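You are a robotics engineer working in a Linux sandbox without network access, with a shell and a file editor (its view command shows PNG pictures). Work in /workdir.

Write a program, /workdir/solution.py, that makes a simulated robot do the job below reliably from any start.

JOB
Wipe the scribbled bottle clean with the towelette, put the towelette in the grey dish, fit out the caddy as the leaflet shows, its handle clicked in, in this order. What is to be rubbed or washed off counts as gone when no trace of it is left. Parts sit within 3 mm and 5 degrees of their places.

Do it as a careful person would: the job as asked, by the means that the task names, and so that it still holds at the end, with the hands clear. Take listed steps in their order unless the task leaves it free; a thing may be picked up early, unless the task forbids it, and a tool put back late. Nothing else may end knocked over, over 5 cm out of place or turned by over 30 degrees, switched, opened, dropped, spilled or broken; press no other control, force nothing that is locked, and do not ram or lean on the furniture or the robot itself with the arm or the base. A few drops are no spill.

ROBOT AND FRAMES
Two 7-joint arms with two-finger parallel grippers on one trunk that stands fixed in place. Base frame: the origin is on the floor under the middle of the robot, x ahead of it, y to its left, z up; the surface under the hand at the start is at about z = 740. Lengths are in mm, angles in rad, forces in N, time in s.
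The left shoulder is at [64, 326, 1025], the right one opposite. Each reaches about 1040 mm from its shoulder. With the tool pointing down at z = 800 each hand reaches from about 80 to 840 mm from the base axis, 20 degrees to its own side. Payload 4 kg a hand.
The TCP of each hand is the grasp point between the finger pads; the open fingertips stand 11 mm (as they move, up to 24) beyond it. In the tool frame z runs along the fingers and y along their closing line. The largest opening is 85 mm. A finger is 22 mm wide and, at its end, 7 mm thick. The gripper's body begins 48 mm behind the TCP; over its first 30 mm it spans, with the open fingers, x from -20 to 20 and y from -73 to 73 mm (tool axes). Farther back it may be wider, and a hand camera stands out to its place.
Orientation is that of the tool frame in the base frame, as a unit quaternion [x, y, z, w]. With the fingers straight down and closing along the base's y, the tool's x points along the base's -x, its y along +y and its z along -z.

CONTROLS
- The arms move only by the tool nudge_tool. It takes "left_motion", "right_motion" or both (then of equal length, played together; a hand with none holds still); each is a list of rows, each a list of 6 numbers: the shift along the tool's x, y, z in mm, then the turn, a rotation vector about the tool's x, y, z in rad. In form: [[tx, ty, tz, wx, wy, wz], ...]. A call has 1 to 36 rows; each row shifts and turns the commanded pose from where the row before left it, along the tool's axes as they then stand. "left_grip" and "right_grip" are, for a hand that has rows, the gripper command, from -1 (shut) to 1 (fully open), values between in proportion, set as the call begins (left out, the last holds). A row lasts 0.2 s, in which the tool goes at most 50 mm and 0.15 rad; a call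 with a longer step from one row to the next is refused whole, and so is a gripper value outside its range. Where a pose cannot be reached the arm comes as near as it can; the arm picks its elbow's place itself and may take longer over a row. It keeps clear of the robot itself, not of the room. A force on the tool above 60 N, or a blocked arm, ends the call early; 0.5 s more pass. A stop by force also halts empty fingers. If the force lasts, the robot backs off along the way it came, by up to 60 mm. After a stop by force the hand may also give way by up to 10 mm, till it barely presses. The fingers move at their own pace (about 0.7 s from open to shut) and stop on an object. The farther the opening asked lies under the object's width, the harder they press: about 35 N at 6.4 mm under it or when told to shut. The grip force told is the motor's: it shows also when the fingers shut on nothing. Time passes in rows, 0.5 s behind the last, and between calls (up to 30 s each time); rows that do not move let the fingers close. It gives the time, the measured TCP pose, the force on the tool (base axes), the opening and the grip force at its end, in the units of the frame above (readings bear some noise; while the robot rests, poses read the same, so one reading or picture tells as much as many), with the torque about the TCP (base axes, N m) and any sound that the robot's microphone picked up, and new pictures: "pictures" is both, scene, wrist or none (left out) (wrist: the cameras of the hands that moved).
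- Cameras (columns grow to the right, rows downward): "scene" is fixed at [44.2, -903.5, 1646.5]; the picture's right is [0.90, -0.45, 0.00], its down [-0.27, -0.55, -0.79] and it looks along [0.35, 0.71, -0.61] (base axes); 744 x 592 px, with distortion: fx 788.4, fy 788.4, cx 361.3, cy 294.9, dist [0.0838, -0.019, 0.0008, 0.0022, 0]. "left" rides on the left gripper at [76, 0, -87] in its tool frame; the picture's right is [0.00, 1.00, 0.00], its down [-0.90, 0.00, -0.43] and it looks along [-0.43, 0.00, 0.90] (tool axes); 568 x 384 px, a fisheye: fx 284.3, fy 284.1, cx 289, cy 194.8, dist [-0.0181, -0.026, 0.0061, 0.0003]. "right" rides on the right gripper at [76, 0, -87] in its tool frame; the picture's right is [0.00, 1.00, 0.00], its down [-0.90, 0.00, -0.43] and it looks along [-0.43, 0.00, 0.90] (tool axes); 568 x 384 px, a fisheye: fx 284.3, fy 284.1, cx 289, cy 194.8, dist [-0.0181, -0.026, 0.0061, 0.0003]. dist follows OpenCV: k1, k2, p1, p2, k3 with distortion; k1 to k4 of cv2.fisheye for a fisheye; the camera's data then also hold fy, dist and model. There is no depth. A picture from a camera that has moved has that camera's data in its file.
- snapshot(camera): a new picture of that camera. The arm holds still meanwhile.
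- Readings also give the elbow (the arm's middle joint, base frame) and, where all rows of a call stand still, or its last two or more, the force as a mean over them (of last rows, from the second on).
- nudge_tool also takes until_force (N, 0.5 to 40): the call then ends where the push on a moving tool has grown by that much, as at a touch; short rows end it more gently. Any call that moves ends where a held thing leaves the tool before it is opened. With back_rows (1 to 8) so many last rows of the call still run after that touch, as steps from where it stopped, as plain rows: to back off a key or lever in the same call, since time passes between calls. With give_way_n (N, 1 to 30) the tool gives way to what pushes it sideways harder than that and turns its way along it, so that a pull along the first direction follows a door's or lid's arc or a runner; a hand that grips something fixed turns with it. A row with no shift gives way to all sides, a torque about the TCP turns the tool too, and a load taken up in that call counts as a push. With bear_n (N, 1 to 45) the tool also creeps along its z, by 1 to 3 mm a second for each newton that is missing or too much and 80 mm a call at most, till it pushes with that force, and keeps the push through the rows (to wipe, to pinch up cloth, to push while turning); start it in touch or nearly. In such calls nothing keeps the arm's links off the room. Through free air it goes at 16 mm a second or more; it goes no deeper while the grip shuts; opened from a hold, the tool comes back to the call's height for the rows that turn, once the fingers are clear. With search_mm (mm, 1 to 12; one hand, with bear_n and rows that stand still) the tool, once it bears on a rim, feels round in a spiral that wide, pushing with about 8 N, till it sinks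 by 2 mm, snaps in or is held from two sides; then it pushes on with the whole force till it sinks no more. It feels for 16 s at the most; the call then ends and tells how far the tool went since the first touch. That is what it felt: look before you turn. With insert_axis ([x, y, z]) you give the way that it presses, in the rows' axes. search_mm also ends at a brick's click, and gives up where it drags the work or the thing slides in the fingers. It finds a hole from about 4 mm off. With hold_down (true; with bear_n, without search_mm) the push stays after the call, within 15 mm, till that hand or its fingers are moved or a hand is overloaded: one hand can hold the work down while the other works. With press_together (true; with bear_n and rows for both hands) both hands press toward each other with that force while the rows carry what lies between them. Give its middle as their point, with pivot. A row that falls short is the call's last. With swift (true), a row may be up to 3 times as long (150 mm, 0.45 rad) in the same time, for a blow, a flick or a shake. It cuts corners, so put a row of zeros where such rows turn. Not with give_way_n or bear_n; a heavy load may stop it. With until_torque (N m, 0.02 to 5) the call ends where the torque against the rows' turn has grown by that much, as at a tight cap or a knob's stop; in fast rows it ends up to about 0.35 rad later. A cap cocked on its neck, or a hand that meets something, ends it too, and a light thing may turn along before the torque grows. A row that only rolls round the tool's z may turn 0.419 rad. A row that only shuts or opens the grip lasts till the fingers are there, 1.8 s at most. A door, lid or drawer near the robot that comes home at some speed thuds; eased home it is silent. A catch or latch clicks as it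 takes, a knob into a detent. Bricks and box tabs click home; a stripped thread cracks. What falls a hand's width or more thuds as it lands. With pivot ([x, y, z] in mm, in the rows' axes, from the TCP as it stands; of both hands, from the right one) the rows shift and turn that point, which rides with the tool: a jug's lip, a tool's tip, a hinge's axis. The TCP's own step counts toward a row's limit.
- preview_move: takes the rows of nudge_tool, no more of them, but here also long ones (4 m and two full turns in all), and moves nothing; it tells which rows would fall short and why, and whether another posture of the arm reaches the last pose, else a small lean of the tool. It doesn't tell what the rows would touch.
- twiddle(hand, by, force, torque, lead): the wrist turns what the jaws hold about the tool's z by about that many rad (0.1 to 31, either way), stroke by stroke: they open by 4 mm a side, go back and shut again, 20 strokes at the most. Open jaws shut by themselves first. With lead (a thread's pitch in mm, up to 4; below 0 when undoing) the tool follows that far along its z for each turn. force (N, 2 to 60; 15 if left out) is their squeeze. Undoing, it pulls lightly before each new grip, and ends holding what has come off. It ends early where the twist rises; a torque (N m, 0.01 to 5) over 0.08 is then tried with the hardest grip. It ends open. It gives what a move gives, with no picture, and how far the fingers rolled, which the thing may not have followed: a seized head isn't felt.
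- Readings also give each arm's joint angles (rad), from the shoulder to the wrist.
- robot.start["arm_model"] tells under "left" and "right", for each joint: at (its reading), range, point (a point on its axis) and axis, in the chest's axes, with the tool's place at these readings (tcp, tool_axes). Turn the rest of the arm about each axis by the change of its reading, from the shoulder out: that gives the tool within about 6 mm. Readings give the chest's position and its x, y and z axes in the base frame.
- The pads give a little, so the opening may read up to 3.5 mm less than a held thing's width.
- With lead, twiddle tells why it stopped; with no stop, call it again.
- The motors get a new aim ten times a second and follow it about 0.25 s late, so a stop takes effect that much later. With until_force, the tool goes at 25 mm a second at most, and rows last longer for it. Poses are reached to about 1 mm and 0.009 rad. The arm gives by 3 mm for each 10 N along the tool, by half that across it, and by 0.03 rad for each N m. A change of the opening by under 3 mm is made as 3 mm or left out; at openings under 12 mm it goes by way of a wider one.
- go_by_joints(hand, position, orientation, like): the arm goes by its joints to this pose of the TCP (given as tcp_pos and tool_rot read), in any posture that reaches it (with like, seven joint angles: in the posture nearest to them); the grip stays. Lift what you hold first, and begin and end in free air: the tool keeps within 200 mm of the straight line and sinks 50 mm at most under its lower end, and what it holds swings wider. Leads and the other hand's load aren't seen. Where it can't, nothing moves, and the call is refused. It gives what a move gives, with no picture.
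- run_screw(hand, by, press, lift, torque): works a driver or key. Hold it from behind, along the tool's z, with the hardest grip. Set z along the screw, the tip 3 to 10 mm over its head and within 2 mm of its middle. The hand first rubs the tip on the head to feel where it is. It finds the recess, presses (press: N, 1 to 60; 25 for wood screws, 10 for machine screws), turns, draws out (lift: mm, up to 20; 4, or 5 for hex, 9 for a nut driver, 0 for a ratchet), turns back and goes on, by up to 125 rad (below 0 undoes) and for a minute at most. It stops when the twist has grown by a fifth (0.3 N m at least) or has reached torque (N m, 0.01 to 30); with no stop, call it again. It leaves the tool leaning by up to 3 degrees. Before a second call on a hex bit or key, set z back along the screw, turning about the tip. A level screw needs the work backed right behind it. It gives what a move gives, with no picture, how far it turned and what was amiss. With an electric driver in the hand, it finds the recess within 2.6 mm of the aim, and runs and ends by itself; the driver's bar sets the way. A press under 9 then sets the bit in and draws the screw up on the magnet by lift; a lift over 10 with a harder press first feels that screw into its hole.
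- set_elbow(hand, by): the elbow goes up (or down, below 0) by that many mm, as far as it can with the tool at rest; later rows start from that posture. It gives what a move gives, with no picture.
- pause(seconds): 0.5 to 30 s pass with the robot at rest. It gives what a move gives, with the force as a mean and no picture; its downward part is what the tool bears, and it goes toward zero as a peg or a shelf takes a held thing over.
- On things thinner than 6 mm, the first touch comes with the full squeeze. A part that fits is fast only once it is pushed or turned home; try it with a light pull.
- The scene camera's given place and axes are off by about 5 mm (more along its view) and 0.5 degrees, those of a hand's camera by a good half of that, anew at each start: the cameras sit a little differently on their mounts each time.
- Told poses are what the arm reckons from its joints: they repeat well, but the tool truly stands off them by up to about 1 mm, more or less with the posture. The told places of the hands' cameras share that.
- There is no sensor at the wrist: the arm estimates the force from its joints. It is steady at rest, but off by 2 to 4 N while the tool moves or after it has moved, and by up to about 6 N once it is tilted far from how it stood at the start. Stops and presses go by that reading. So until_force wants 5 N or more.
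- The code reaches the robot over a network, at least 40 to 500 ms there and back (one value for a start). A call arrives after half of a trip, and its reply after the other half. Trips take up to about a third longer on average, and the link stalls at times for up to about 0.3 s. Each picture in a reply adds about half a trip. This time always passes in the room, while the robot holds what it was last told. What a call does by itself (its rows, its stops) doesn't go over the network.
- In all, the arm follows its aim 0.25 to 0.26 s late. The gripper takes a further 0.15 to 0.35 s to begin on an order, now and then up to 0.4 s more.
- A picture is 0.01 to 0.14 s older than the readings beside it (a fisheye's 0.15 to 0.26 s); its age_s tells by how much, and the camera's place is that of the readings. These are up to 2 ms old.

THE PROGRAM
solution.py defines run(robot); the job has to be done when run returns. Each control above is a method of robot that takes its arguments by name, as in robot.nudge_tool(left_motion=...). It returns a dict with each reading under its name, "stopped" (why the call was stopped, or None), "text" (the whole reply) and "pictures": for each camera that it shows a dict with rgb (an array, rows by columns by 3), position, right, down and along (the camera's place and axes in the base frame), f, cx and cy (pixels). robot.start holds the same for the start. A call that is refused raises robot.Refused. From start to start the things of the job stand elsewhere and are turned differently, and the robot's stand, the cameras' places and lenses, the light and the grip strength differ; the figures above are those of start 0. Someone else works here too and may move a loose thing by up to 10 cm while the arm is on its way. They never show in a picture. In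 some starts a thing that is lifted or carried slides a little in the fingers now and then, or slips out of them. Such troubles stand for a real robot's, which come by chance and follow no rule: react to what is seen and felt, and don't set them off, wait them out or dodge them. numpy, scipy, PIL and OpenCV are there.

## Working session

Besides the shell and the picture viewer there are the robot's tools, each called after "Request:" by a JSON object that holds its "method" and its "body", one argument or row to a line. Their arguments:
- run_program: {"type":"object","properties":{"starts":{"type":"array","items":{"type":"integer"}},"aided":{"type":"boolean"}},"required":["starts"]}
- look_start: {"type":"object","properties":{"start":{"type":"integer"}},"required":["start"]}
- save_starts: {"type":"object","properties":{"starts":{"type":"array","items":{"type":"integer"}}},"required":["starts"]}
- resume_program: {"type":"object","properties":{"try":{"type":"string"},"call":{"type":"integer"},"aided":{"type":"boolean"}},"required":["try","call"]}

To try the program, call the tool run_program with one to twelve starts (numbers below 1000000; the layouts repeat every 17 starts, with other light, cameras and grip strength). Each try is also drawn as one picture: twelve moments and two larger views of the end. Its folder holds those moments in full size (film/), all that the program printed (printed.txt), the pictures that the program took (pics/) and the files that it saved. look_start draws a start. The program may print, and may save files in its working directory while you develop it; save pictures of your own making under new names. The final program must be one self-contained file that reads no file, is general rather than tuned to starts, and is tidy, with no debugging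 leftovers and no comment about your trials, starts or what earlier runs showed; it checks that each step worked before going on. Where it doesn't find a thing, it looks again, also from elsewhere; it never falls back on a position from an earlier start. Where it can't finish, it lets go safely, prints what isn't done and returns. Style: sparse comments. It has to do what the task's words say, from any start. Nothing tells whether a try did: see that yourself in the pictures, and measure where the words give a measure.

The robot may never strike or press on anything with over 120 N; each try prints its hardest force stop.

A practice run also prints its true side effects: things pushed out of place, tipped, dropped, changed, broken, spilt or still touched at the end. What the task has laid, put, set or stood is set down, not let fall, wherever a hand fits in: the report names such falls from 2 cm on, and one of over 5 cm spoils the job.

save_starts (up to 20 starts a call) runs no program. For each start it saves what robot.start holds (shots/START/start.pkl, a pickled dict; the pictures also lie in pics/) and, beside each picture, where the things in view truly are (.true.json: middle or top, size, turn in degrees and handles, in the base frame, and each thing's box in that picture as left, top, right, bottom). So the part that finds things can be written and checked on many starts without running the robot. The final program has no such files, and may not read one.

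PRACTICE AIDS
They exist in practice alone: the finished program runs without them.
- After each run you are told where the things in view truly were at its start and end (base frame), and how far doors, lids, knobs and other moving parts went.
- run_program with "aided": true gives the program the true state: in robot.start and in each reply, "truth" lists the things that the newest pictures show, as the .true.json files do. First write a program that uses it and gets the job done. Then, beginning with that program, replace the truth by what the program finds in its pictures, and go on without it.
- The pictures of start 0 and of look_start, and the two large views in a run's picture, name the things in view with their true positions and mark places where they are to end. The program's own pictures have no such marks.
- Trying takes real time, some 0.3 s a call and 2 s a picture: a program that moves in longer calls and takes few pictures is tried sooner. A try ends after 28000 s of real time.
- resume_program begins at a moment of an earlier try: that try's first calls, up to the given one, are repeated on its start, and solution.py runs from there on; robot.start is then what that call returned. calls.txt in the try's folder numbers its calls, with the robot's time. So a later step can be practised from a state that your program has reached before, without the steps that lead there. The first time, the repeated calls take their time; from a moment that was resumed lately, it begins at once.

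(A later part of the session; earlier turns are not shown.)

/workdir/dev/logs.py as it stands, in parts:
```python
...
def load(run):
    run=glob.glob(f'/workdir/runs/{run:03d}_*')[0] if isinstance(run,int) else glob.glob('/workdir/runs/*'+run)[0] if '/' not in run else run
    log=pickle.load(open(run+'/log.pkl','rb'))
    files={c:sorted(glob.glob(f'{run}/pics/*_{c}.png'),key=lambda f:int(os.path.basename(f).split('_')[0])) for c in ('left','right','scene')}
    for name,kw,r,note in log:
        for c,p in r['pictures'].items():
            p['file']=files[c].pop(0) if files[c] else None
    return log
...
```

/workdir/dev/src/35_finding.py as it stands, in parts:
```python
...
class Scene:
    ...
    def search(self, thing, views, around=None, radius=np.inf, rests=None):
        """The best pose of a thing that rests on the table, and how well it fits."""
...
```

Request:
{"method": "run_program", "body": {
  "starts": [8,9,10,11,12,13,14,15,16,1,3,7],
  "aided": true
}}

```text
start 8: the program ran to its end; ended at 620 s after 329 calls; force stops 0; side effects: none; picture: runs/016_start8/film.png
truly, at the start (base frame, mm): towelette middle [503.0, 169.0, 745.0], its own corners [[444.0, 242.0, 740.0], [437.0, 113.0, 741.0], [561.0, 101.0, 742.0], [569.0, 237.0, 740.0]], 92% lying open; scribbled bottle middle [549.0, -171.0, 806.0], turned -163.0 degrees; grey dish top [513.0, 440.0, 743.0], turned -90.0 degrees; toiletry caddy middle [669.0, 156.0, 775.0], turned -84.0 degrees; long divider middle [766.0, 462.0, 783.0], turned -92.0 degrees; short divider middle [686.0, 465.0, 783.0], turned -92.0 degrees; short divider middle [726.0, 463.0, 783.0], turned -92.0 degrees; bath foam bottle middle [579.0, -97.0, 803.0], turned -13.0 degrees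; hair oil bottle middle [518.0, -304.0, 804.0], turned 166.0 degrees; talc shaker middle [766.0, -32.0, 797.0], turned -46.0 degrees; hand cream tube middle [678.0, -73.0, 800.0], turned 153.0 degrees; deodorant stick middle [697.0, -253.0, 796.0], turned 71.0 degrees; carrying handle middle [806.0, 460.0, 815.0], turned -92.0 degrees; grey dish middle [513.0, 440.0, 751.0], turned -90.0 degrees
truly, at the end (base frame, mm): towelette middle [503.0, 169.0, 745.0], its own corners [[444.0, 242.0, 740.0], [437.0, 113.0, 741.0], [561.0, 101.0, 742.0], [569.0, 237.0, 740.0]], 92% lying open; scribbled bottle middle [701.0, 235.0, 810.0], turned 95.0 degrees; grey dish top [513.0, 440.0, 743.0], turned -90.0 degrees; toiletry caddy middle [671.0, 156.0, 775.0], turned -86.0 degrees; long divider middle [671.0, 156.0, 782.0], turned -86.0 degrees; short divider middle [669.0, 194.0, 782.0], turned 4.0 degrees; short divider middle [674.0, 118.0, 782.0], turned 4.0 degrees; bath foam bottle middle [710.0, 83.0, 807.0], turned -86.0 degrees; hair oil bottle middle [707.0, 159.0, 808.0], turned -87.0 degrees; talc shaker middle [643.0, 77.0, 801.0], turned 57.0 degrees; hand cream tube middle [629.0, 229.0, 804.0], turned 94.0 degrees; deodorant stick middle [636.0, 153.0, 800.0], turned 94.0 degrees; carrying handle middle [671.0, 156.0, 862.0], turned -86.0 degrees; grey dish middle [513.0, 440.0, 751.0], turned -90.0 degrees; soap saucer middle [546.0, -580.0, 751.0], turned -86.0 degrees; guest soap middle [478.0, -665.0, 753.0], turned -98.0 degrees
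real 1198 cpu 22 [325] let_go 
 [325] recover

start 9: the program ran to its end; ended at 539 s after 267 calls; force stops 0; side effects: cd cream broken; picture: runs/016_start9/film.png
truly, at the start (base frame, mm): towelette middle [453.0, 69.0, 745.0], its own corners [[394.0, 142.0, 740.0], [387.0, 13.0, 741.0], [511.0, 1.0, 742.0], [519.0, 137.0, 740.0]], 92% lying open; scribbled bottle middle [675.0, -309.0, 806.0], turned 179.0 degrees; grey dish top [463.0, 340.0, 743.0], turned -90.0 degrees; toiletry caddy middle [636.0, 28.0, 775.0], turned 93.0 degrees; long divider middle [698.0, 376.0, 783.0], turned -68.0 degrees; short divider middle [624.0, 346.0, 783.0], turned -68.0 degrees; short divider middle [661.0, 361.0, 783.0], turned -68.0 degrees; bath foam bottle middle [425.0, -196.0, 803.0], turned 23.0 degrees; hair oil bottle middle [482.0, -271.0, 804.0], turned -178.0 degrees; talc shaker middle [615.0, -182.0, 797.0], turned 154.0 degrees; hand cream tube middle [752.0, -361.0, 800.0], turned -172.0 degrees; deodorant stick middle [504.0, -82.0, 796.0], turned 26.0 degrees; carrying handle middle [735.0, 392.0, 815.0], turned -68.0 degrees; grey dish middle [463.0, 340.0, 751.0], turned -90.0 degrees
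truly, at the end (base frame, mm): towelette middle [453.0, 69.0, 745.0], its own corners [[394.0, 142.0, 740.0], [387.0, 13.0, 741.0], [511.0, 1.0, 742.0], [519.0, 137.0, 740.0]], 92% lying open; scribbled bottle middle [668.0, 105.0, 810.0], turned 92.0 degrees; grey dish top [463.0, 340.0, 743.0], turned -90.0 degrees; toiletry caddy middle [636.0, 28.0, 775.0], turned 93.0 degrees; long divider middle [636.0, 28.0, 782.0], turned -87.0 degrees; short divider middle [634.0, 66.0, 782.0], turned 3.0 degrees; short divider middle [639.0, -9.0, 782.0], turned 3.0 degrees; bath foam bottle middle [677.0, -47.0, 807.0], turned -86.0 degrees; hair oil bottle middle [671.0, 29.0, 808.0], turned -81.0 degrees; talc shaker middle [604.0, -49.0, 801.0], turned -85.0 degrees; hand cream tube middle [597.0, 103.0, 804.0], turned -88.0 degrees; deodorant stick middle [601.0, 26.0, 800.0], turned -87.0 degrees; carrying handle middle [636.0, 28.0, 862.0], turned -87.0 degrees; grey dish middle [463.0, 340.0, 751.0], turned -90.0 degrees; soap saucer middle [496.0, -680.0, 751.0], turned -86.0 degrees; rack post middle [568.0, 732.0, 795.0], turned 90.0 degrees
real 1040 cpu 20 [265] let_go 
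 [265] recover

start 10: the program ran to its end; ended at 776 s after 362 calls; force stops 0; side effects: cd cream broken; picture: runs/016_start10/film.png
truly, at the start (base frame, mm): towelette middle [503.0, 19.0, 745.0], its own corners [[444.0, 92.0, 740.0], [437.0, -37.0, 741.0], [561.0, -49.0, 742.0], [569.0, 87.0, 740.0]], 92% lying open; scribbled bottle middle [511.0, -325.0, 806.0], turned -63.0 degrees; grey dish top [513.0, 290.0, 743.0], turned -90.0 degrees; toiletry caddy middle [666.0, -8.0, 775.0], turned -87.0 degrees; long divider middle [724.0, 336.0, 783.0], turned -95.0 degrees; short divider middle [645.0, 343.0, 783.0], turned -95.0 degrees; short divider middle [685.0, 339.0, 783.0], turned -95.0 degrees; bath foam bottle middle [811.0, -458.0, 803.0], turned 61.0 degrees; hair oil bottle middle [450.0, -198.0, 804.0], turned -71.0 degrees; talc shaker middle [817.0, -53.0, 797.0], turned -98.0 degrees; hand cream tube middle [782.0, -350.0, 800.0], turned 73.0 degrees; deodorant stick middle [823.0, -255.0, 796.0], turned -136.0 degrees; carrying handle middle [764.0, 332.0, 815.0], turned -95.0 degrees; grey dish middle [513.0, 290.0, 751.0], turned -90.0 degrees; divider stand middle [704.0, 338.0, 752.0], turned -95.0 degrees
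truly, at the end (base frame, mm): towelette middle [503.0, 19.0, 745.0], its own corners [[444.0, 92.0, 740.0], [437.0, -37.0, 741.0], [561.0, -49.0, 742.0], [569.0, 87.0, 740.0]], 92% lying open; scribbled bottle middle [702.0, 67.0, 810.0], turned -89.0 degrees; grey dish top [513.0, 290.0, 743.0], turned -90.0 degrees; toiletry caddy middle [670.0, -10.0, 775.0], turned -88.0 degrees; long divider middle [670.0, -10.0, 782.0], turned -88.0 degrees; short divider middle [669.0, 28.0, 782.0], turned 2.0 degrees; short divider middle [671.0, -48.0, 782.0], turned -178.0 degrees; bath foam bottle middle [708.0, -84.0, 807.0], turned 93.0 degrees; hair oil bottle middle [705.0, -9.0, 808.0], turned -90.0 degrees; talc shaker middle [637.0, -85.0, 801.0], turned -154.0 degrees; hand cream tube middle [631.0, 62.0, 804.0], turned 93.0 degrees; deodorant stick middle [632.0, -11.0, 800.0], turned -88.0 degrees; carrying handle middle [670.0, -10.0, 862.0], turned -88.0 degrees; grey dish middle [513.0, 290.0, 751.0], turned -90.0 degrees; rack post middle [676.0, 682.0, 795.0], turned 90.0 degrees; soap saucer middle [546.0, -730.0, 751.0], turned -86.0 degrees
real 1465 cpu 26 [360] let_go 
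 [360] recover

start 11: the program ran to its end; ended at 514 s after 270 calls; force stops 0; side effects: none; picture: runs/016_start11/film.png
truly, at the start (base frame, mm): towelette middle [453.0, 19.0, 745.0], its own corners [[394.0, 92.0, 740.0], [387.0, -37.0, 741.0], [511.0, -49.0, 742.0], [519.0, 87.0, 740.0]], 92% lying open; scribbled bottle middle [596.0, -279.0, 806.0], turned -50.0 degrees; grey dish top [463.0, 290.0, 743.0], turned -90.0 degrees; toiletry caddy middle [641.0, -90.0, 775.0], turned -96.0 degrees; long divider middle [675.0, 311.0, 783.0], turned -99.0 degrees; short divider middle [596.0, 324.0, 783.0], turned -99.0 degrees; short divider middle [635.0, 318.0, 783.0], turned -99.0 degrees; bath foam bottle middle [542.0, -381.0, 803.0], turned 122.0 degrees; hair oil bottle middle [776.0, -59.0, 804.0], turned -54.0 degrees; talc shaker middle [797.0, -314.0, 797.0], turned 23.0 degrees; hand cream tube middle [482.0, -235.0, 800.0], turned -21.0 degrees; deodorant stick middle [816.0, -433.0, 796.0], turned 143.0 degrees; carrying handle middle [714.0, 305.0, 815.0], turned -99.0 degrees; grey dish middle [463.0, 290.0, 751.0], turned -90.0 degrees; divider stand middle [655.0, 315.0, 752.0], turned -99.0 degrees
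truly, at the end (base frame, mm): towelette middle [453.0, 19.0, 745.0], its own corners [[394.0, 92.0, 740.0], [387.0, -37.0, 741.0], [511.0, -49.0, 742.0], [519.0, 87.0, 740.0]], 92% lying open; scribbled bottle middle [686.0, -20.0, 810.0], turned -96.0 degrees; grey dish top [463.0, 290.0, 743.0], turned -90.0 degrees; toiletry caddy middle [643.0, -91.0, 775.0], turned -97.0 degrees; long divider middle [643.0, -91.0, 782.0], turned -97.0 degrees; short divider middle [648.0, -53.0, 782.0], turned -7.0 degrees; short divider middle [638.0, -128.0, 782.0], turned -7.0 degrees; bath foam bottle middle [670.0, -171.0, 807.0], turned -96.0 degrees; hair oil bottle middle [679.0, -94.0, 808.0], turned -94.0 degrees; talc shaker middle [599.0, -163.0, 801.0], turned -49.0 degrees; hand cream tube middle [617.0, -12.0, 804.0], turned -94.0 degrees; deodorant stick middle [608.0, -89.0, 800.0], turned -96.0 degrees; carrying handle middle [643.0, -91.0, 862.0], turned -97.0 degrees; grey dish middle [463.0, 290.0, 751.0], turned -90.0 degrees; divider stand middle [655.0, 315.0, 752.0], turned -99.0 degrees; soap saucer middle [496.0, -730.0, 751.0], turned -86.0 degrees
real 1033 cpu 20 [268] let_go 
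 [268] recover

start 12: the program ran to its end; ended at 548 s after 248 calls; force stops 0; side effects: none; picture: runs/016_start12/film.png
truly, at the start (base frame, mm): towelette middle [453.0, 119.0, 745.0], its own corners [[394.0, 192.0, 740.0], [387.0, 63.0, 741.0], [511.0, 51.0, 742.0], [519.0, 187.0, 740.0]], 92% lying open; scribbled bottle middle [451.0, -81.0, 806.0], turned 139.0 degrees; grey dish top [463.0, 390.0, 743.0], turned -90.0 degrees; toiletry caddy middle [619.0, 92.0, 775.0], turned 85.0 degrees; long divider middle [691.0, 441.0, 783.0], turned -103.0 degrees; short divider middle [613.0, 459.0, 783.0], turned -103.0 degrees; short divider middle [652.0, 450.0, 783.0], turned -103.0 degrees; bath foam bottle middle [402.0, -266.0, 803.0], turned -54.0 degrees; hair oil bottle middle [753.0, 78.0, 804.0], turned -80.0 degrees; talc shaker middle [622.0, -337.0, 797.0], turned 150.0 degrees; hand cream tube middle [607.0, -206.0, 800.0], turned 123.0 degrees; deodorant stick middle [477.0, -324.0, 796.0], turned 18.0 degrees; carrying handle middle [730.0, 432.0, 815.0], turned -103.0 degrees; grey dish middle [463.0, 390.0, 751.0], turned -90.0 degrees; divider stand middle [672.0, 445.0, 752.0], turned -103.0 degrees
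truly, at the end (base frame, mm): towelette middle [453.0, 119.0, 745.0], its own corners [[394.0, 192.0, 740.0], [387.0, 63.0, 741.0], [511.0, 51.0, 742.0], [519.0, 187.0, 740.0]], 92% lying open; scribbled bottle middle [664.0, 163.0, 810.0], turned 84.0 degrees; grey dish top [463.0, 390.0, 743.0], turned -90.0 degrees; toiletry caddy middle [621.0, 92.0, 775.0], turned 85.0 degrees; long divider middle [621.0, 92.0, 782.0], turned -95.0 degrees; short divider middle [625.0, 130.0, 782.0], turned -5.0 degrees; short divider middle [617.0, 54.0, 782.0], turned -5.0 degrees; bath foam bottle middle [649.0, 13.0, 807.0], turned -95.0 degrees; hair oil bottle middle [656.0, 88.0, 808.0], turned -94.0 degrees; talc shaker middle [578.0, 21.0, 801.0], turned -49.0 degrees; hand cream tube middle [593.0, 171.0, 804.0], turned 84.0 degrees; deodorant stick middle [586.0, 95.0, 800.0], turned -95.0 degrees; carrying handle middle [621.0, 92.0, 862.0], turned -95.0 degrees; grey dish middle [463.0, 390.0, 751.0], turned -90.0 degrees; soap saucer middle [496.0, -630.0, 751.0], turned -86.0 degrees; orange miniature middle [637.0, -620.0, 779.0], turned -90.0 degrees
real 1063 cpu 22 [246] let_go 
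 [246] recover

start 13: the program ran to its end; ended at 624 s after 290 calls; force stops 0; side effects: none; picture: runs/016_start13/film.png
truly, at the start (base frame, mm): towelette middle [453.0, 169.0, 745.0], its own corners [[394.0, 242.0, 740.0], [387.0, 113.0, 741.0], [511.0, 101.0, 742.0], [519.0, 237.0, 740.0]], 92% lying open; scribbled bottle middle [658.0, -122.0, 806.0], turned -61.0 degrees; grey dish top [463.0, 440.0, 743.0], turned -90.0 degrees; toiletry caddy middle [625.0, 185.0, 775.0], turned -95.0 degrees; long divider middle [689.0, 496.0, 783.0], turned -78.0 degrees; short divider middle [611.0, 479.0, 783.0], turned -78.0 degrees; short divider middle [650.0, 488.0, 783.0], turned -78.0 degrees; bath foam bottle middle [572.0, -73.0, 803.0], turned -60.0 degrees; hair oil bottle middle [604.0, -251.0, 804.0], turned -140.0 degrees; talc shaker middle [680.0, -20.0, 797.0], turned 158.0 degrees; hand cream tube middle [497.0, -284.0, 800.0], turned -27.0 degrees; deodorant stick middle [459.0, -94.0, 796.0], turned 41.0 degrees; carrying handle middle [728.0, 505.0, 815.0], turned -78.0 degrees; grey dish middle [463.0, 440.0, 751.0], turned -90.0 degrees; divider stand middle [669.0, 492.0, 752.0], turned -78.0 degrees
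truly, at the end (base frame, mm): towelette middle [453.0, 169.0, 745.0], its own corners [[394.0, 242.0, 740.0], [387.0, 113.0, 741.0], [511.0, 101.0, 742.0], [519.0, 237.0, 740.0]], 92% lying open; scribbled bottle middle [669.0, 259.0, 810.0], turned -96.0 degrees; grey dish top [463.0, 440.0, 743.0], turned -90.0 degrees; toiletry caddy middle [627.0, 186.0, 775.0], turned -95.0 degrees; long divider middle [627.0, 186.0, 782.0], turned -95.0 degrees; short divider middle [630.0, 223.0, 782.0], turned -5.0 degrees; short divider middle [624.0, 148.0, 782.0], turned -5.0 degrees; bath foam bottle middle [655.0, 107.0, 807.0], turned 85.0 degrees; hair oil bottle middle [662.0, 182.0, 808.0], turned -95.0 degrees; talc shaker middle [587.0, 113.0, 801.0], turned 95.0 degrees; hand cream tube middle [598.0, 265.0, 804.0], turned -93.0 degrees; deodorant stick middle [591.0, 189.0, 800.0], turned -95.0 degrees; carrying handle middle [627.0, 186.0, 862.0], turned -95.0 degrees; grey dish middle [463.0, 440.0, 751.0], turned -90.0 degrees; divider stand middle [669.0, 492.0, 752.0], turned -78.0 degrees; leaflet middle [880.0, 104.0, 873.0], turned -96.0 degrees
real 1181 cpu 21  [288] recover 
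The hands are not clear yet: the right hand was stopped: out of reach

start 14: the program ran to its end; ended at 615 s after 275 calls; force stops 0; side effects: none; picture: runs/016_start14/film.png
truly, at the start (base frame, mm): towelette middle [403.0, 19.0, 745.0], its own corners [[344.0, 92.0, 740.0], [337.0, -37.0, 741.0], [461.0, -49.0, 742.0], [469.0, 87.0, 740.0]], 92% lying open; scribbled bottle middle [458.0, -294.0, 806.0], turned -157.0 degrees; grey dish top [413.0, 290.0, 743.0], turned -90.0 degrees; toiletry caddy middle [576.0, -30.0, 775.0], turned -92.0 degrees; long divider middle [677.0, 329.0, 783.0], turned -99.0 degrees; short divider middle [598.0, 342.0, 783.0], turned -99.0 degrees; short divider middle [637.0, 335.0, 783.0], turned -99.0 degrees; bath foam bottle middle [452.0, -122.0, 803.0], turned 114.0 degrees; hair oil bottle middle [721.0, 96.0, 804.0], turned -148.0 degrees; talc shaker middle [473.0, -443.0, 797.0], turned -45.0 degrees; hand cream tube middle [700.0, -321.0, 800.0], turned 176.0 degrees; deodorant stick middle [554.0, -284.0, 796.0], turned -43.0 degrees; carrying handle middle [716.0, 323.0, 815.0], turned -99.0 degrees; grey dish middle [413.0, 290.0, 751.0], turned -90.0 degrees; divider stand middle [657.0, 332.0, 752.0], turned -99.0 degrees
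truly, at the end (base frame, mm): towelette middle [403.0, 19.0, 745.0], its own corners [[344.0, 92.0, 740.0], [337.0, -37.0, 741.0], [461.0, -49.0, 742.0], [469.0, 87.0, 740.0]], 92% lying open; scribbled bottle middle [616.0, 44.0, 810.0], turned 87.0 degrees; grey dish top [413.0, 290.0, 743.0], turned -90.0 degrees; toiletry caddy middle [577.0, -29.0, 775.0], turned -92.0 degrees; long divider middle [577.0, -29.0, 782.0], turned -92.0 degrees; short divider middle [579.0, 9.0, 782.0], turned -2.0 degrees; short divider middle [576.0, -67.0, 782.0], turned -2.0 degrees; bath foam bottle middle [609.0, -106.0, 807.0], turned 88.0 degrees; hair oil bottle middle [613.0, -31.0, 808.0], turned -88.0 degrees; talc shaker middle [538.0, -104.0, 801.0], turned 177.0 degrees; hand cream tube middle [546.0, 48.0, 804.0], turned 87.0 degrees; deodorant stick middle [543.0, -28.0, 800.0], turned 89.0 degrees; carrying handle middle [577.0, -29.0, 862.0], turned -92.0 degrees; rack post middle [518.0, 682.0, 795.0], turned 90.0 degrees; grey dish middle [413.0, 290.0, 751.0], turned -90.0 degrees; rack post middle [576.0, 682.0, 795.0], turned 90.0 degrees
real 1168 cpu 24 [273] let_go 
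 [273] recover

start 15: the program ran to its end; ended at 629 s after 294 calls; force stops 0; side effects: none; picture: runs/016_start15/film.png
truly, at the start (base frame, mm): towelette middle [403.0, 119.0, 745.0], its own corners [[344.0, 192.0, 740.0], [337.0, 63.0, 741.0], [461.0, 51.0, 742.0], [469.0, 187.0, 740.0]], 92% lying open; scribbled bottle middle [585.0, -148.0, 806.0], turned 61.0 degrees; grey dish top [413.0, 390.0, 743.0], turned -90.0 degrees; toiletry caddy middle [570.0, 87.0, 775.0], turned -82.0 degrees; long divider middle [660.0, 416.0, 783.0], turned -107.0 degrees; short divider middle [583.0, 439.0, 783.0], turned -107.0 degrees; short divider middle [622.0, 428.0, 783.0], turned -107.0 degrees; bath foam bottle middle [487.0, -171.0, 803.0], turned 79.0 degrees; hair oil bottle middle [598.0, -238.0, 804.0], turned 65.0 degrees; talc shaker middle [396.0, -280.0, 797.0], turned -64.0 degrees; hand cream tube middle [365.0, -167.0, 800.0], turned 71.0 degrees; deodorant stick middle [413.0, -44.0, 796.0], turned 102.0 degrees; carrying handle middle [698.0, 405.0, 815.0], turned -107.0 degrees; grey dish middle [413.0, 390.0, 751.0], turned -90.0 degrees; corner cap middle [460.0, 782.0, 764.0], turned 90.0 degrees; rack post middle [518.0, 782.0, 795.0], turned 90.0 degrees
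truly, at the end (base frame, mm): towelette middle [403.0, 119.0, 745.0], its own corners [[344.0, 192.0, 740.0], [337.0, 63.0, 741.0], [461.0, 51.0, 742.0], [469.0, 187.0, 740.0]], 92% lying open; scribbled bottle middle [597.0, 169.0, 810.0], turned 97.0 degrees; grey dish top [413.0, 390.0, 743.0], turned -90.0 degrees; toiletry caddy middle [573.0, 88.0, 775.0], turned -83.0 degrees; long divider middle [573.0, 88.0, 782.0], turned -83.0 degrees; short divider middle [568.0, 125.0, 782.0], turned 7.0 degrees; short divider middle [578.0, 50.0, 782.0], turned 7.0 degrees; bath foam bottle middle [618.0, 17.0, 807.0], turned -83.0 degrees; hair oil bottle middle [608.0, 92.0, 808.0], turned -83.0 degrees; talc shaker middle [547.0, 8.0, 801.0], turned -170.0 degrees; hand cream tube middle [528.0, 157.0, 804.0], turned -84.0 degrees; deodorant stick middle [538.0, 81.0, 800.0], turned -82.0 degrees; carrying handle middle [573.0, 88.0, 862.0], turned -83.0 degrees; grey dish middle [413.0, 390.0, 751.0], turned -90.0 degrees; soap saucer middle [446.0, -630.0, 751.0], turned -86.0 degrees; orange miniature middle [587.0, -620.0, 779.0], turned -90.0 degrees
real 1224 cpu 22 [291] let_go 
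 [291] recover

start 16: the program ran to its end; ended at 578 s after 256 calls; force stops 0; side effects: none; picture: runs/016_start16/film.png
truly, at the start (base frame, mm): towelette middle [403.0, 19.0, 745.0], its own corners [[344.0, 92.0, 740.0], [337.0, -37.0, 741.0], [461.0, -49.0, 742.0], [469.0, 87.0, 740.0]], 92% lying open; scribbled bottle middle [405.0, -305.0, 806.0], turned 35.0 degrees; grey dish top [413.0, 290.0, 743.0], turned -90.0 degrees; toiletry caddy middle [601.0, 6.0, 775.0], turned 64.0 degrees; long divider middle [602.0, 339.0, 783.0], turned -92.0 degrees; short divider middle [522.0, 342.0, 783.0], turned -92.0 degrees; short divider middle [562.0, 340.0, 783.0], turned -92.0 degrees; bath foam bottle middle [493.0, -196.0, 803.0], turned -70.0 degrees; hair oil bottle middle [688.0, -250.0, 804.0], turned -34.0 degrees; talc shaker middle [528.0, -377.0, 797.0], turned -122.0 degrees; hand cream tube middle [385.0, -390.0, 800.0], turned -65.0 degrees; deodorant stick middle [775.0, -407.0, 796.0], turned -70.0 degrees; carrying handle middle [642.0, 338.0, 815.0], turned -92.0 degrees; grey dish middle [413.0, 290.0, 751.0], turned -90.0 degrees; divider stand middle [582.0, 340.0, 752.0], turned -92.0 degrees
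truly, at the end (base frame, mm): towelette middle [403.0, 19.0, 745.0], its own corners [[344.0, 92.0, 740.0], [337.0, -37.0, 741.0], [461.0, -49.0, 742.0], [469.0, 87.0, 740.0]], 92% lying open; scribbled bottle middle [667.0, 60.0, 810.0], turned -116.0 degrees; grey dish top [413.0, 290.0, 743.0], turned -90.0 degrees; toiletry caddy middle [602.0, 8.0, 775.0], turned 64.0 degrees; long divider middle [602.0, 8.0, 782.0], turned -116.0 degrees; short divider middle [619.0, 42.0, 782.0], turned -26.0 degrees; short divider middle [586.0, -26.0, 782.0], turned -26.0 degrees; bath foam bottle middle [600.0, -78.0, 807.0], turned 65.0 degrees; hair oil bottle middle [634.0, -9.0, 808.0], turned -119.0 degrees; talc shaker middle [537.0, -46.0, 801.0], turned 174.0 degrees; hand cream tube middle [604.0, 92.0, 804.0], turned -116.0 degrees; deodorant stick middle [571.0, 21.0, 800.0], turned 63.0 degrees; carrying handle middle [602.0, 8.0, 862.0], turned -116.0 degrees; grey dish middle [413.0, 290.0, 751.0], turned -90.0 degrees; divider stand middle [582.0, 340.0, 752.0], turned -92.0 degrees; soap saucer middle [446.0, -730.0, 751.0], turned -86.0 degrees
real 1104 cpu 22 [254] let_go 
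 [254] recover

start 1: the program ran to its end; ended at 652 s after 288 calls; force stops 0; side effects: none; picture: runs/016_start1/film.png
truly, at the start (base frame, mm): towelette middle [453.0, -31.0, 745.0], its own corners [[394.0, 42.0, 740.0], [387.0, -87.0, 741.0], [511.0, -99.0, 742.0], [519.0, 37.0, 740.0]], 92% lying open; scribbled bottle middle [683.0, -266.0, 806.0], turned -81.0 degrees; grey dish top [463.0, 240.0, 743.0], turned -90.0 degrees; toiletry caddy middle [632.0, -86.0, 775.0], turned 92.0 degrees; long divider middle [729.0, 291.0, 783.0], turned -87.0 degrees; short divider middle [649.0, 288.0, 783.0], turned -87.0 degrees; short divider middle [689.0, 289.0, 783.0], turned -87.0 degrees; bath foam bottle middle [481.0, -308.0, 803.0], turned 176.0 degrees; hair oil bottle middle [529.0, -436.0, 804.0], turned -5.0 degrees; talc shaker middle [568.0, -288.0, 797.0], turned -157.0 degrees; hand cream tube middle [755.0, -272.0, 800.0], turned -102.0 degrees; deodorant stick middle [598.0, -412.0, 796.0], turned -81.0 degrees; carrying handle middle [769.0, 293.0, 815.0], turned -87.0 degrees; grey dish middle [463.0, 240.0, 751.0], turned -90.0 degrees
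truly, at the end (base frame, mm): towelette middle [453.0, -31.0, 745.0], its own corners [[394.0, 42.0, 740.0], [387.0, -87.0, 741.0], [511.0, -99.0, 742.0], [519.0, 37.0, 740.0]], 92% lying open; scribbled bottle middle [667.0, -13.0, 810.0], turned -89.0 degrees; grey dish top [463.0, 240.0, 743.0], turned -90.0 degrees; toiletry caddy middle [633.0, -88.0, 775.0], turned 91.0 degrees; long divider middle [633.0, -88.0, 782.0], turned -89.0 degrees; short divider middle [633.0, -50.0, 782.0], turned 1.0 degrees; short divider middle [634.0, -126.0, 782.0], turned -179.0 degrees; bath foam bottle middle [670.0, -163.0, 807.0], turned 90.0 degrees; hair oil bottle middle [670.0, -87.0, 808.0], turned -87.0 degrees; talc shaker middle [600.0, -164.0, 801.0], turned 91.0 degrees; hand cream tube middle [596.0, -13.0, 804.0], turned 91.0 degrees; deodorant stick middle [598.0, -88.0, 800.0], turned -87.0 degrees; carrying handle middle [633.0, -88.0, 862.0], turned -89.0 degrees; grey dish middle [463.0, 240.0, 751.0], turned -90.0 degrees; post stand middle [568.0, 710.0, 751.0], turned -90.0 degrees
real 1277 cpu 23 [286] let_go 
 [286] recover

start 3: the program ran to its end; ended at 558 s after 265 calls; force stops 0; side effects: none; picture: runs/016_start3/film.png
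truly, at the start (base frame, mm): towelette middle [403.0, 119.0, 745.0], its own corners [[344.0, 192.0, 740.0], [337.0, 63.0, 741.0], [461.0, 51.0, 742.0], [469.0, 187.0, 740.0]], 92% lying open; scribbled bottle middle [406.0, -214.0, 806.0], turned 111.0 degrees; grey dish top [413.0, 390.0, 743.0], turned -90.0 degrees; toiletry caddy middle [579.0, 87.0, 775.0], turned 91.0 degrees; long divider middle [678.0, 415.0, 783.0], turned -101.0 degrees; short divider middle [599.0, 430.0, 783.0], turned -101.0 degrees; short divider middle [638.0, 422.0, 783.0], turned -101.0 degrees; bath foam bottle middle [714.0, -71.0, 803.0], turned 42.0 degrees; hair oil bottle middle [406.0, -61.0, 804.0], turned -62.0 degrees; talc shaker middle [676.0, -181.0, 797.0], turned 7.0 degrees; hand cream tube middle [592.0, -156.0, 800.0], turned -85.0 degrees; deodorant stick middle [532.0, -89.0, 796.0], turned 13.0 degrees; carrying handle middle [717.0, 407.0, 815.0], turned -101.0 degrees; grey dish middle [413.0, 390.0, 751.0], turned -90.0 degrees; leaflet middle [861.0, 24.0, 873.0], turned -90.0 degrees
truly, at the end (base frame, mm): towelette middle [403.0, 119.0, 745.0], its own corners [[344.0, 192.0, 740.0], [337.0, 63.0, 741.0], [461.0, 51.0, 742.0], [469.0, 187.0, 740.0]], 92% lying open; scribbled bottle middle [616.0, 164.0, 810.0], turned -90.0 degrees; grey dish top [413.0, 390.0, 743.0], turned -90.0 degrees; toiletry caddy middle [581.0, 87.0, 775.0], turned 90.0 degrees; long divider middle [581.0, 87.0, 782.0], turned -90.0 degrees; short divider middle [581.0, 125.0, 782.0], turned 0.0 degrees; short divider middle [581.0, 49.0, 782.0], turned 0.0 degrees; bath foam bottle middle [617.0, 9.0, 807.0], turned 90.0 degrees; hair oil bottle middle [616.0,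 87.0, 808.0], turned -90.0 degrees; talc shaker middle [546.0, 12.0, 801.0], turned 127.0 degrees; hand cream tube middle [546.0, 163.0, 804.0], turned 89.0 degrees; deodorant stick middle [546.0, 86.0, 800.0], turned 91.0 degrees; carrying handle middle [581.0, 87.0, 862.0], turned -90.0 degrees; grey dish middle [413.0, 390.0, 751.0], turned -90.0 degrees; soap saucer middle [446.0, -630.0, 751.0], turned -86.0 degrees; orange miniature middle [587.0, -620.0, 779.0], turned -90.0 degrees
real 1074 cpu 22 [263] let_go 
 [263] recover

start 7: the program ran to its end; ended at 512 s after 265 calls; force stops 0; side effects: none; picture: runs/016_start7/film.png
truly, at the start (base frame, mm): towelette middle [353.0, 169.0, 745.0], its own corners [[294.0, 242.0, 740.0], [287.0, 113.0, 741.0], [411.0, 101.0, 742.0], [419.0, 237.0, 740.0]], 92% lying open; scribbled bottle middle [380.0, -57.0, 806.0], turned -171.0 degrees; grey dish top [363.0, 440.0, 743.0], turned -90.0 degrees; toiletry caddy middle [513.0, 102.0, 775.0], turned -96.0 degrees; long divider middle [622.0, 458.0, 783.0], turned -94.0 degrees; short divider middle [542.0, 464.0, 783.0], turned -94.0 degrees; short divider middle [582.0, 461.0, 783.0], turned -94.0 degrees; bath foam bottle middle [343.0, -139.0, 803.0], turned -28.0 degrees; hair oil bottle middle [531.0, -80.0, 804.0], turned -8.0 degrees; talc shaker middle [651.0, -64.0, 797.0], turned 149.0 degrees; hand cream tube middle [462.0, -80.0, 800.0], turned 7.0 degrees; deodorant stick middle [308.0, -227.0, 796.0], turned 91.0 degrees; carrying handle middle [662.0, 455.0, 815.0], turned -94.0 degrees; divider stand middle [602.0, 460.0, 752.0], turned -94.0 degrees; grey dish middle [363.0, 440.0, 751.0], turned -90.0 degrees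; rack post middle [526.0, 832.0, 795.0], turned 90.0 degrees
truly, at the end (base frame, mm): towelette middle [353.0, 169.0, 745.0], its own corners [[294.0, 242.0, 740.0], [287.0, 113.0, 741.0], [411.0, 101.0, 742.0], [419.0, 237.0, 740.0]], 92% lying open; scribbled bottle middle [557.0, 174.0, 810.0], turned 84.0 degrees; grey dish top [363.0, 440.0, 743.0], turned -90.0 degrees; toiletry caddy middle [514.0, 102.0, 775.0], turned -97.0 degrees; long divider middle [514.0, 102.0, 782.0], turned -97.0 degrees; short divider middle [518.0, 139.0, 782.0], turned -7.0 degrees; short divider middle [510.0, 64.0, 782.0], turned -7.0 degrees; bath foam bottle middle [541.0, 22.0, 807.0], turned 85.0 degrees; hair oil bottle middle [548.0, 98.0, 808.0], turned -100.0 degrees; talc shaker middle [471.0, 30.0, 801.0], turned 178.0 degrees; hand cream tube middle [489.0, 182.0, 804.0], turned 84.0 degrees; deodorant stick middle [478.0, 105.0, 800.0], turned 82.0 degrees; carrying handle middle [514.0, 102.0, 862.0], turned -97.0 degrees; orange miniature middle [537.0, -570.0, 779.0], turned -90.0 degrees; grey dish middle [363.0, 440.0, 751.0], turned -90.0 degrees; soap saucer middle [396.0, -580.0, 751.0], turned -86.0 degrees
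real 1016 cpu 23 [263] let_go 
 [263] recover
```

```bash
cd /workdir/dev; python3 rep.py 016; for s in 9 10 11; do echo; grep -n -A12 "take .* hand cream" ../runs/016_start$s/out.txt | cut -c1-170 | head -24; done
```

```text
== 016_start1 calls 289 takes long1 firs1 seco1 bott1 oil1 foam1 crea1 deod3 talc1 hand1 side 4 rest 1 pass 0
   176 right hand was stopped: stopped: the held thing left the tool 
   281 The job is done. 
   true misfit  co 1.9/0 oi 1.8/2 fo 0.8/-1 tu 0.8/0 de 0.6/2 ta 1.2/0
== 016_start3 calls 266 takes long1 firs1 seco1 bott1 oil1 foam1 crea2 deod1 talc1 hand1 side 1 rest 0 pass 0
   258 The job is done. 
   true misfit  co 0.7/0 oi 0.2/0 fo 1.9/0 tu 0.4/-1 de 1.0/1 ta 1.3/37
== 016_start7 calls 266 takes long1 firs1 seco1 bott1 oil1 foam2 crea1 deod1 talc1 hand1 side 2 rest 0 pass 0
   259 The job is done. 
   true misfit  co 1.4/1 oi 1.0/-3 fo 1.4/2 tu 0.6/1 de 1.7/-1 ta 1.4/-85
== 016_start8 calls 330 takes long1 firs1 seco1 bott2 oil2 foam1 crea3 deod1 talc2 hand1 side 1 rest 0 pass 0
   321 The job is done. 
   true misfit  co 0.5/1 oi 1.0/-1 fo 1.6/0 tu 1.7/0 de 0.6/0 ta 1.8/-37
== 016_start9 calls 268 takes long1 firs1 seco1 bott1 oil1 foam1 crea2 deod1 talc1 hand1 side 1 rest 0 pass 0
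   260 The job is done. 
   true misfit  co 1.3/-1 oi 0.9/6 fo 2.0/1 tu 0.7/-1 de 0.2/0 ta 1.3/2
== 016_start10 calls 363 takes long1 firs1 seco1 bott1 oil1 foam3 crea6 deod1 talc1 hand1 side 3 rest 0 pass 0
   127 bath foam is not where it was 
   177 hand cream was not met as expected x2
   223 hand cream is not where it was 
   354 The job is done. 
   true misfit  co 0.7/-1 oi 0.3/-2 fo 1.0/1 tu 3.2/1 de 2.8/0 ta 2.5/-66
== 016_start11 calls 271 takes long1 firs1 seco1 bott1 oil1 foam1 crea1 deod1 talc2 hand1 side 3 rest 0 pass 0
   264 The job is done. 
   true misfit  co 1.3/1 oi 1.7/3 fo 1.4/1 tu 1.1/3 de 2.3/1 ta 0.6/48
== 016_start12 calls 249 takes long1 firs1 seco1 bott1 oil1 foam1 crea1 deod1 talc1 hand1 side 1 rest 0 pass 0
   242 The job is done. 
   true misfit  co 2.3/-1 oi 0.9/1 fo 0.4/0 tu 0.4/-1 de 0.1/0 ta 2.3/46
== 016_start13 calls 291 takes long1 firs1 seco1 bott1 oil1 foam2 crea1 deod2 talc1 hand1 side 2 rest 0 pass 0
   276 The job is done. 
   281 The hands are not clear yet: the right hand was stopped: out of reach x3
   true misfit  co 0.3/-1 oi 0.9/0 fo 0.4/0 tu 0.6/2 de 0.9/0 ta 1.7/10
== 016_start14 calls 276 takes long1 firs1 seco1 bott1 oil1 foam1 crea2 deod1 talc1 hand1 side 2 rest 1 pass 0
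   149 left hand cannot get out of the way x4
   269 The job is done. 
   true misfit  co 2.3/-1 oi 1.1/4 fo 0.7/0 tu 1.6/-1 de 1.2/1 ta 1.2/89
== 016_start15 calls 295 takes long1 firs1 seco1 bott1 oil1 foam2 crea1 deod1 talc2 hand1 side 3 rest 1 pass 0
   215 right hand was stopped: out of reach x3
   287 The job is done. 
   true misfit  co 1.9/0 oi 0.3/0 fo 0.9/0 tu 2.6/-1 de 2.7/1 ta 0.4/-87
== 016_start16 calls 257 takes long1 firs1 seco1 bott1 oil1 foam1 crea1 deod1 talc1 hand1 side 2 rest 0 pass 0
   249 The job is done. 
   true misfit  co 1.2/0 oi 1.6/-3 fo 2.0/1 tu 0.2/0 de 2.5/-1 ta 0.9/-70

85:[141] take right hand cream <seat c0.2 w15>
86- [143] track hand cream -> [752 -361 800] y-173 t0 ERR [0.2 -0.4 0.1] -1.0 t0
87- [146] close_on right <seat c0.2 w15> -> 12.1 37.9 [-0.5 -1.1 1.1]
88-[148] seat right
89- [151] track caddy -> [636 27 775] y93 t0 ERR [-0.4 -1.4 -0.1] -0.0 t0
90-  [151] side_view right
91- [151] check_grasp right -> [596 102 919] y-87 t0 ERR [-0.5 0.7 4.4] 0.0 t0 slid [0.8 -0 -4.3] [-0 0 0]
92- [158] lower right -> 4.59
93- [162] track caddy -> [636 28 775] y93 t0 ERR [-0.3 -0 -0.1] -0.1 t0
94- [166] track caddy -> [636 28 775] y93 t0 ERR [-0.2 -0.3 0 ] 0.0 t0
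95- [166] track hand cream -> [598 99 804] y-87 t0 ERR [-0.4 -0.5 -0.5] 0.0 t0 misfit 2.8 0.0
96-[162] inspect hand cream -> False
97-[166] plan hand cream -> (goal left <seat c0.0 w14> [597 102 744] None)
98:[166] take left hand cream <seat c0.0 w14>
99- [169] track hand cream -> [598 99 803] y-87 t0 ERR [-0.1 -0.7 -0.6] 0.1 t0 misfit 3.0 0.1
100- [171] close_on left <seat c0.0 w14> -> 11.2 37.6 [-1.3 -2.1 1.6]
101-[173] seat left
102- [177] lower left -> -0.25
103- [181] track caddy -> [636 27 775] y92 t0 ERR [-0.3 -0.6 0 ] -0.6 t0
104- [185] track caddy -> [637 27 775] y93 t0 ERR [0.5 -0.5 -0 ] -0.2 t0
105- [185] track hand cream -> [597 102 804] y-89 t0 ERR [0.5 -0.8 -0.3] -1.1 t0 misfit 0.3 2.0
106-[181] inspect hand cream -> True
107-[185] plan deodorant -> (goal left <seat c0.0 w30> [601 26 744] None)
108-[185] take left deodorant <seat c0.0 w30>

108:[169] take right hand cream <seat c0.9 w48>
109- [171] track hand cream -> [780 -349 800] y-107 t0 ERR [-1.6 1 0 ] -0.2 t0
110- [174] close_on right <seat c0.9 w48> -> 36.7 39.6 [-0.8 2.1 3.1]
111- [177] doubt hand cream ->
112-Trying again: the hand cream was not met as expected
113-[177] recover 
114-[178] locate hand cream
115- [182] hunt hand cream -> [781 -346 740] True
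116-= -> [781 -346 800] y73 t0 ERR [-1.1 3.8 0.1] 0.1 t0
117-[182] plan hand cream -> (goal right <seat c0.9 w48> [630 68 744] None)
118:[182] take right hand cream <seat c0.9 w48>
119- [184] track hand cream -> [781 -347 800] y74 t0 ERR [-1 3.4 -0 ] 0.5 t0
120- [186] close_on right <seat c0.9 w48> -> 35.6 39.6 [0.3 2 2.4]
121- [189] doubt hand cream ->
122-Trying again: the hand cream was not met as expected
123-[189] recover 
124-[190] locate hand cream
125- [194] hunt hand cream -> [781 -346 740] True
126-= -> [781 -346 800] y72 t0 ERR [-0.9 4 0.1] -0.5 t0
127-[194] plan hand cream -> (goal right <seat c0.6 w16> [630 68 744] None)
128:[194] take right hand cream <seat c0.6 w16>
129- [196] track hand cream -> [781 -346 800] y73 t0 ERR [-0.9 4.4 0.2] -0.1 t0
130- [198] close_on right <seat c0.6 w16> -> 11.9 43.0 [-0.3 1.3 0.5]
131-[200] seat right

85:[141] take right hand cream <seat c0.0 w14>
86- [143] track hand cream -> [482 -235 800] y-21 t0 ERR [0.1 0.1 -0 ] -0.1 t0
87- [145] close_on right <seat c0.0 w14> -> 12.2 33.8 [-0.7 0.9 -0.7]
88-[147] seat right
89- [149] track caddy -> [643 -91 775] y83 t0 ERR [-0.2 -0.5 -0.3] 0.3 t0
90-  [149] side_view right
91- [149] check_grasp right -> [617 -12 920] y-100 t1 ERR [-1.2 0.1 4.7] -2.8 t0 slid [-0.5 -0.1 -4.1] [0.7 -0.4 3.2]
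92- [154] track caddy -> [643 -91 775] y84 t0 ERR [-0.1 -0.2 -0.2] 0.5 t0
93- [154] check_grasp right -> [617 -12 916] y-97 t0 ERR [-1.3 -0.5 4.6] -2.0 t1 slid [-0.5 -0.1 -4.1] [0.7 -0.4 3.2]
94- [159] lower right -> 4.66
95- [163] track caddy -> [643 -91 775] y83 t0 ERR [-0.4 0.4 -0.3] 0.1 t0
96- [167] track caddy -> [643 -91 775] y84 t0 ERR [0.3 0.3 -0.2] 0.6 t0
97- [167] track hand cream -> [618 -12 803] y-94 t0 ERR [0.8 0.3 -0.5] 0.1 t0 misfit 1.2 2.5
```

```bash
cd /workdir/dev; cat > t/tube.py <<'E'
import sys,glob,pickle,re
for d in sorted(glob.glob('/workdir/runs/01[2346]_*')+glob.glob('/workdir/runs/'+(sys.argv[1] if len(sys.argv)>1 else 'zz')+'*')):
    try: L=open(d+'/out.txt').read().splitlines()
    except: continue
    out=[]; on=False
    for l in L:
        if ' take ' in l: on='hand cream' in l
        m=re.search(r'close_on (\w)\w+ <(\w)\w+ c\S+ w(\d+)> -> (\S+) (\S+)',l)
        if m and on: out.append(f'{m[1]}w{m[3]}:{m[4]}/{m[5]}')
    p=open(d+'/printed.txt').read()
    print(d[-11:],' '.join(out),'BROKEN' if 'broken' in p else '')
E
python3 t/tube.py; ls ../runs/016_start9; python3 - <<'E'
import pickle
log=pickle.load(open('/workdir/runs/016_start9/log.pkl','rb'))
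for i in range(144,176):
    n,kw,r,note=log[i]; s='right' if 'right_motion' in kw else 'left'
    print(i,s,kw.get(s+'_grip'),len(kw.get(s+'_motion',[])),r[s+'_opening'],r[s+'_finger_force'],r[s+'_wrist_force'],[l for l in r['text'].splitlines() if l.startswith('heard')],[ {k:v for k,v in t.items() if k not in('box','name','centre','size','yaw','tilt','foot_top_z')} for t in r.get('truth',[]) if 'cream' in t['name']] if i in(144,149,175) else '')
E
```

```text
/012_start0  
/012_start1  
/012_start2  
/012_start3  
/013_start0  
/013_start1  
/013_start2 lw16:13.9/39.3 lw14:11.6/39.8 lw14:11.6/39.6 lw14:11.6/39.9 lw14:11.6/39.8 lw14:11.6/39.6 lw14:11.6/40.0 lw14:11.6/40.2 lw14:11.6/40.1 lw14:11.6/39.8 lw14:11.6/40.0 lw14:11.9/39.7 lw14:11.2/39.2 lw14:11.6/39.7 lw14:11.6/39.7 lw14:11.6/39.6 lw14:11.6/39.6 lw14:11.6/39.7 lw14:11.9/39.3 lw14:11.6/40.0 lw14:11.6/39.9 lw14:11.6/39.1 lw14:11.6/39.6 lw14:11.6/39.5 lw14:11.6/39.5 lw14:11.6/39.6 lw14:11.6/39.3 lw14:11.6/39.4 lw14:11.6/39.7 lw14:11.6/39.9 lw14:11.6/39.9 lw14:11.6/40.1 lw14:11.6/39.6 lw14:11.6/39.8 lw14:11.6/40.2 lw14:11.6/39.2 lw14:11.6/39.8 lw14:11.6/39.8 lw14:11.6/39.8 lw14:11.6/39.8 lw14:11.6/40.0 lw14:11.6/39.4 lw14:11.6/39.2 lw14:11.6/40.0 lw14:11.6/39.7 lw14:11.6/39.7 lw14:11.6/39.4 lw14:11.6/40.3 lw14:11.6/39.9 lw14:11.6/39.7 lw14:11.6/40.3 lw14:11.6/39.9 lw14:11.6/39.5 lw14:11.6/39.6 lw14:11.6/40.0 lw14:11.6/40.1 lw14:11.2/40.4 lw14:11.2/39.2 lw14:11.6/40.3 lw14:11.6/39.8 lw14:11.6/40.0 lw14:11.6/39.6 lw14:11.6/40.2 lw14:11.6/39.9 lw14:11.6/39.8 lw14:11.6/39.8 lw14:11.6/39.5 lw14:11.6/39.9 lw14:11.6/39.5 lw14:11.2/40.5 lw14:11.6/39.7 lw14:11.2/40.0 lw14:11.2/39.6 lw14:11.6/39.4 lw14:11.6/39.5 lw14:11.6/39.5 lw14:11.6/39.6 lw14:11.6/39.9 lw14:11.6/39.3 lw14:11.2/39.9 
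/013_start3  
/013_start4 lw16:15.2/31.8 rw14:12.8/32.0 rw14:12.4/32.1 rw14:12.4/31.7 rw14:12.4/31.7 
/013_start5  
/013_start6  
/013_start7  
/014_start0 rw15:13.6/35.0 
/014_start1 rw15:13.2/35.8 lw14:12.0/36.2 lw14:8.4/35.6 
/014_start2 lw16:14.3/40.0 lw14:11.6/40.6 
/014_start3 rw15:13.3/29.2 lw14:13.3/28.8 lw14:12.5/28.2 
/014_start4 lw16:15.6/31.9 rw14:12.4/31.8 
/014_start5 rw15:14.0/29.8 lw14:12.4/30.3 
/014_start6 rw15:13.2/35.7 lw14:11.6/36.2 
/014_start7 lw14:11.6/41.0 
/016_start1 rw15:13.6/35.6 
016_start10 rw48:36.7/39.6 rw48:35.6/39.6 rw16:11.9/43.0 lw14:10.0/42.7 lw14:10.5/42.9 
016_start11 rw14:12.2/33.8 
016_start12 rw16:14.7/38.1 
016_start13 lw16:14.8/30.8 
016_start14 rw14:12.4/38.5 rw14:12.0/38.5 
016_start15 lw14:12.8/38.6 
016_start16 rw15:13.2/40.3 
/016_start3 lw15:14.1/28.6 lw14:12.9/29.5 
/016_start7 lw14:12.0/40.9 
/016_start8 lw15:14.0/33.8 lw14:12.7/34.0 lw14:12.7/34.2 
/016_start9 rw15:12.1/37.9 lw14:11.2/37.6 
calls.txt
film
film.png
log.pkl
out.txt
pics
printed.txt
snaps.pkl
solution.py
144 right None 1 28.7 0.1 [0.2, -2.2, 0.3] [] [{}]
145 right None 5 28.7 0.1 [-0.5, -1.3, 1.2] [] 
146 right -1.0 1 12.1 37.9 [-0.5, -1.1, 1.1] [] 
147 right None 1 12.1 37.9 [0.8, -1.3, 0.4] [] 
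148 left None 14 85.2 0.0 [-0.2, -1.6, 1.1] [] 
149 right None 23 12.1 37.8 [0.9, -1.1, 0.3] [] [{}]
150 right None 1 12.1 37.4 [1.3, -0.7, 0.6] [] 
151 left 1.0 36 85.2 0.2 [-0.3, -1.3, -1.6] [] 
152 left 1.0 4 85.2 0.0 [-0.3, 0.7, 0.0] [] 
153 left None 1 85.2 0.1 [-0.8, 0.6, -0.1] [] 
154 left None 27 85.2 0.1 [-0.8, -2.4, -0.6] [] 
155 right None 1 12.1 37.5 [1.2, 0.1, 0.1] [] 
156 right None 8 12.1 37.8 [-0.2, -1.2, 0.4] [] 
157 right None 1 12.1 37.7 [-0.4, -1.2, 0.3] [] 
158 right None 2 12.1 37.7 [-0.5, -0.7, 1.6] [] 
159 right -0.3214457782179061 1 28.7 0.0 [-0.4, -0.6, 0.9] [] 
160 right None 4 28.7 0.1 [-2.0, -0.1, -0.8] [] 
161 right None 1 28.7 0.0 [-1.9, 0.0, -0.8] [] 
162 right 1.0 5 85.2 0.1 [2.0, -3.4, -0.3] [] 
163 right None 1 85.2 0.1 [2.0, -3.4, -0.3] [] 
164 right 1.0 12 85.2 0.0 [0.6, -1.9, 1.6] [] 
165 right None 1 85.2 0.0 [0.5, -1.9, 1.6] [] 
166 right None 14 85.2 0.1 [0.4, -1.0, 0.1] [] 
167 left -0.35188351736179424 17 28.1 0.1 [-1.6, 0.5, 1.8] [] 
168 left None 1 28.1 0.0 [-1.6, 0.5, 1.7] [] 
169 left None 1 28.1 0.0 [-2.7, -2.5, -0.6] [] 
170 left None 4 28.1 0.1 [-1.6, -1.5, 1.0] [] 
171 left -1.0 1 11.2 37.6 [-1.3, -2.1, 1.6] [] 
172 left None 1 11.2 37.9 [-0.7, -2.2, -0.5] [] 
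173 left None 1 11.2 37.7 [-0.8, -2.3, -0.1] [] 
174 left None 1 11.2 38.0 [-0.7, -2.0, -0.1] [] 
175 left None 1 11.2 37.9 [-0.7, -2.0, -0.1] [] [{}]
```

```bash
cd /workdir; sed -n 144,147p runs/016_start9/calls.txt | cut -c1-150; cat > solution.py <<'E'
def run(robot):
    def grip(w, n=1):
        r = robot.nudge_tool(right_motion=[[0]*6]*n, right_grip=2*w/85.3-1)
        return r['right_opening'], r['right_finger_force'], r['time_s']
    for w in (18, 17, 16, 15, 14, 13, 12, 11):
        a = grip(w); b = grip(w, 3)
        print(w, a, b, grip(26))
        if b[1] > 26: break
E
```

```text
144 292.1 s nudge_tool
145 295.5 s nudge_tool
146 296.7 s nudge_tool
147 297.7 s nudge_tool
```

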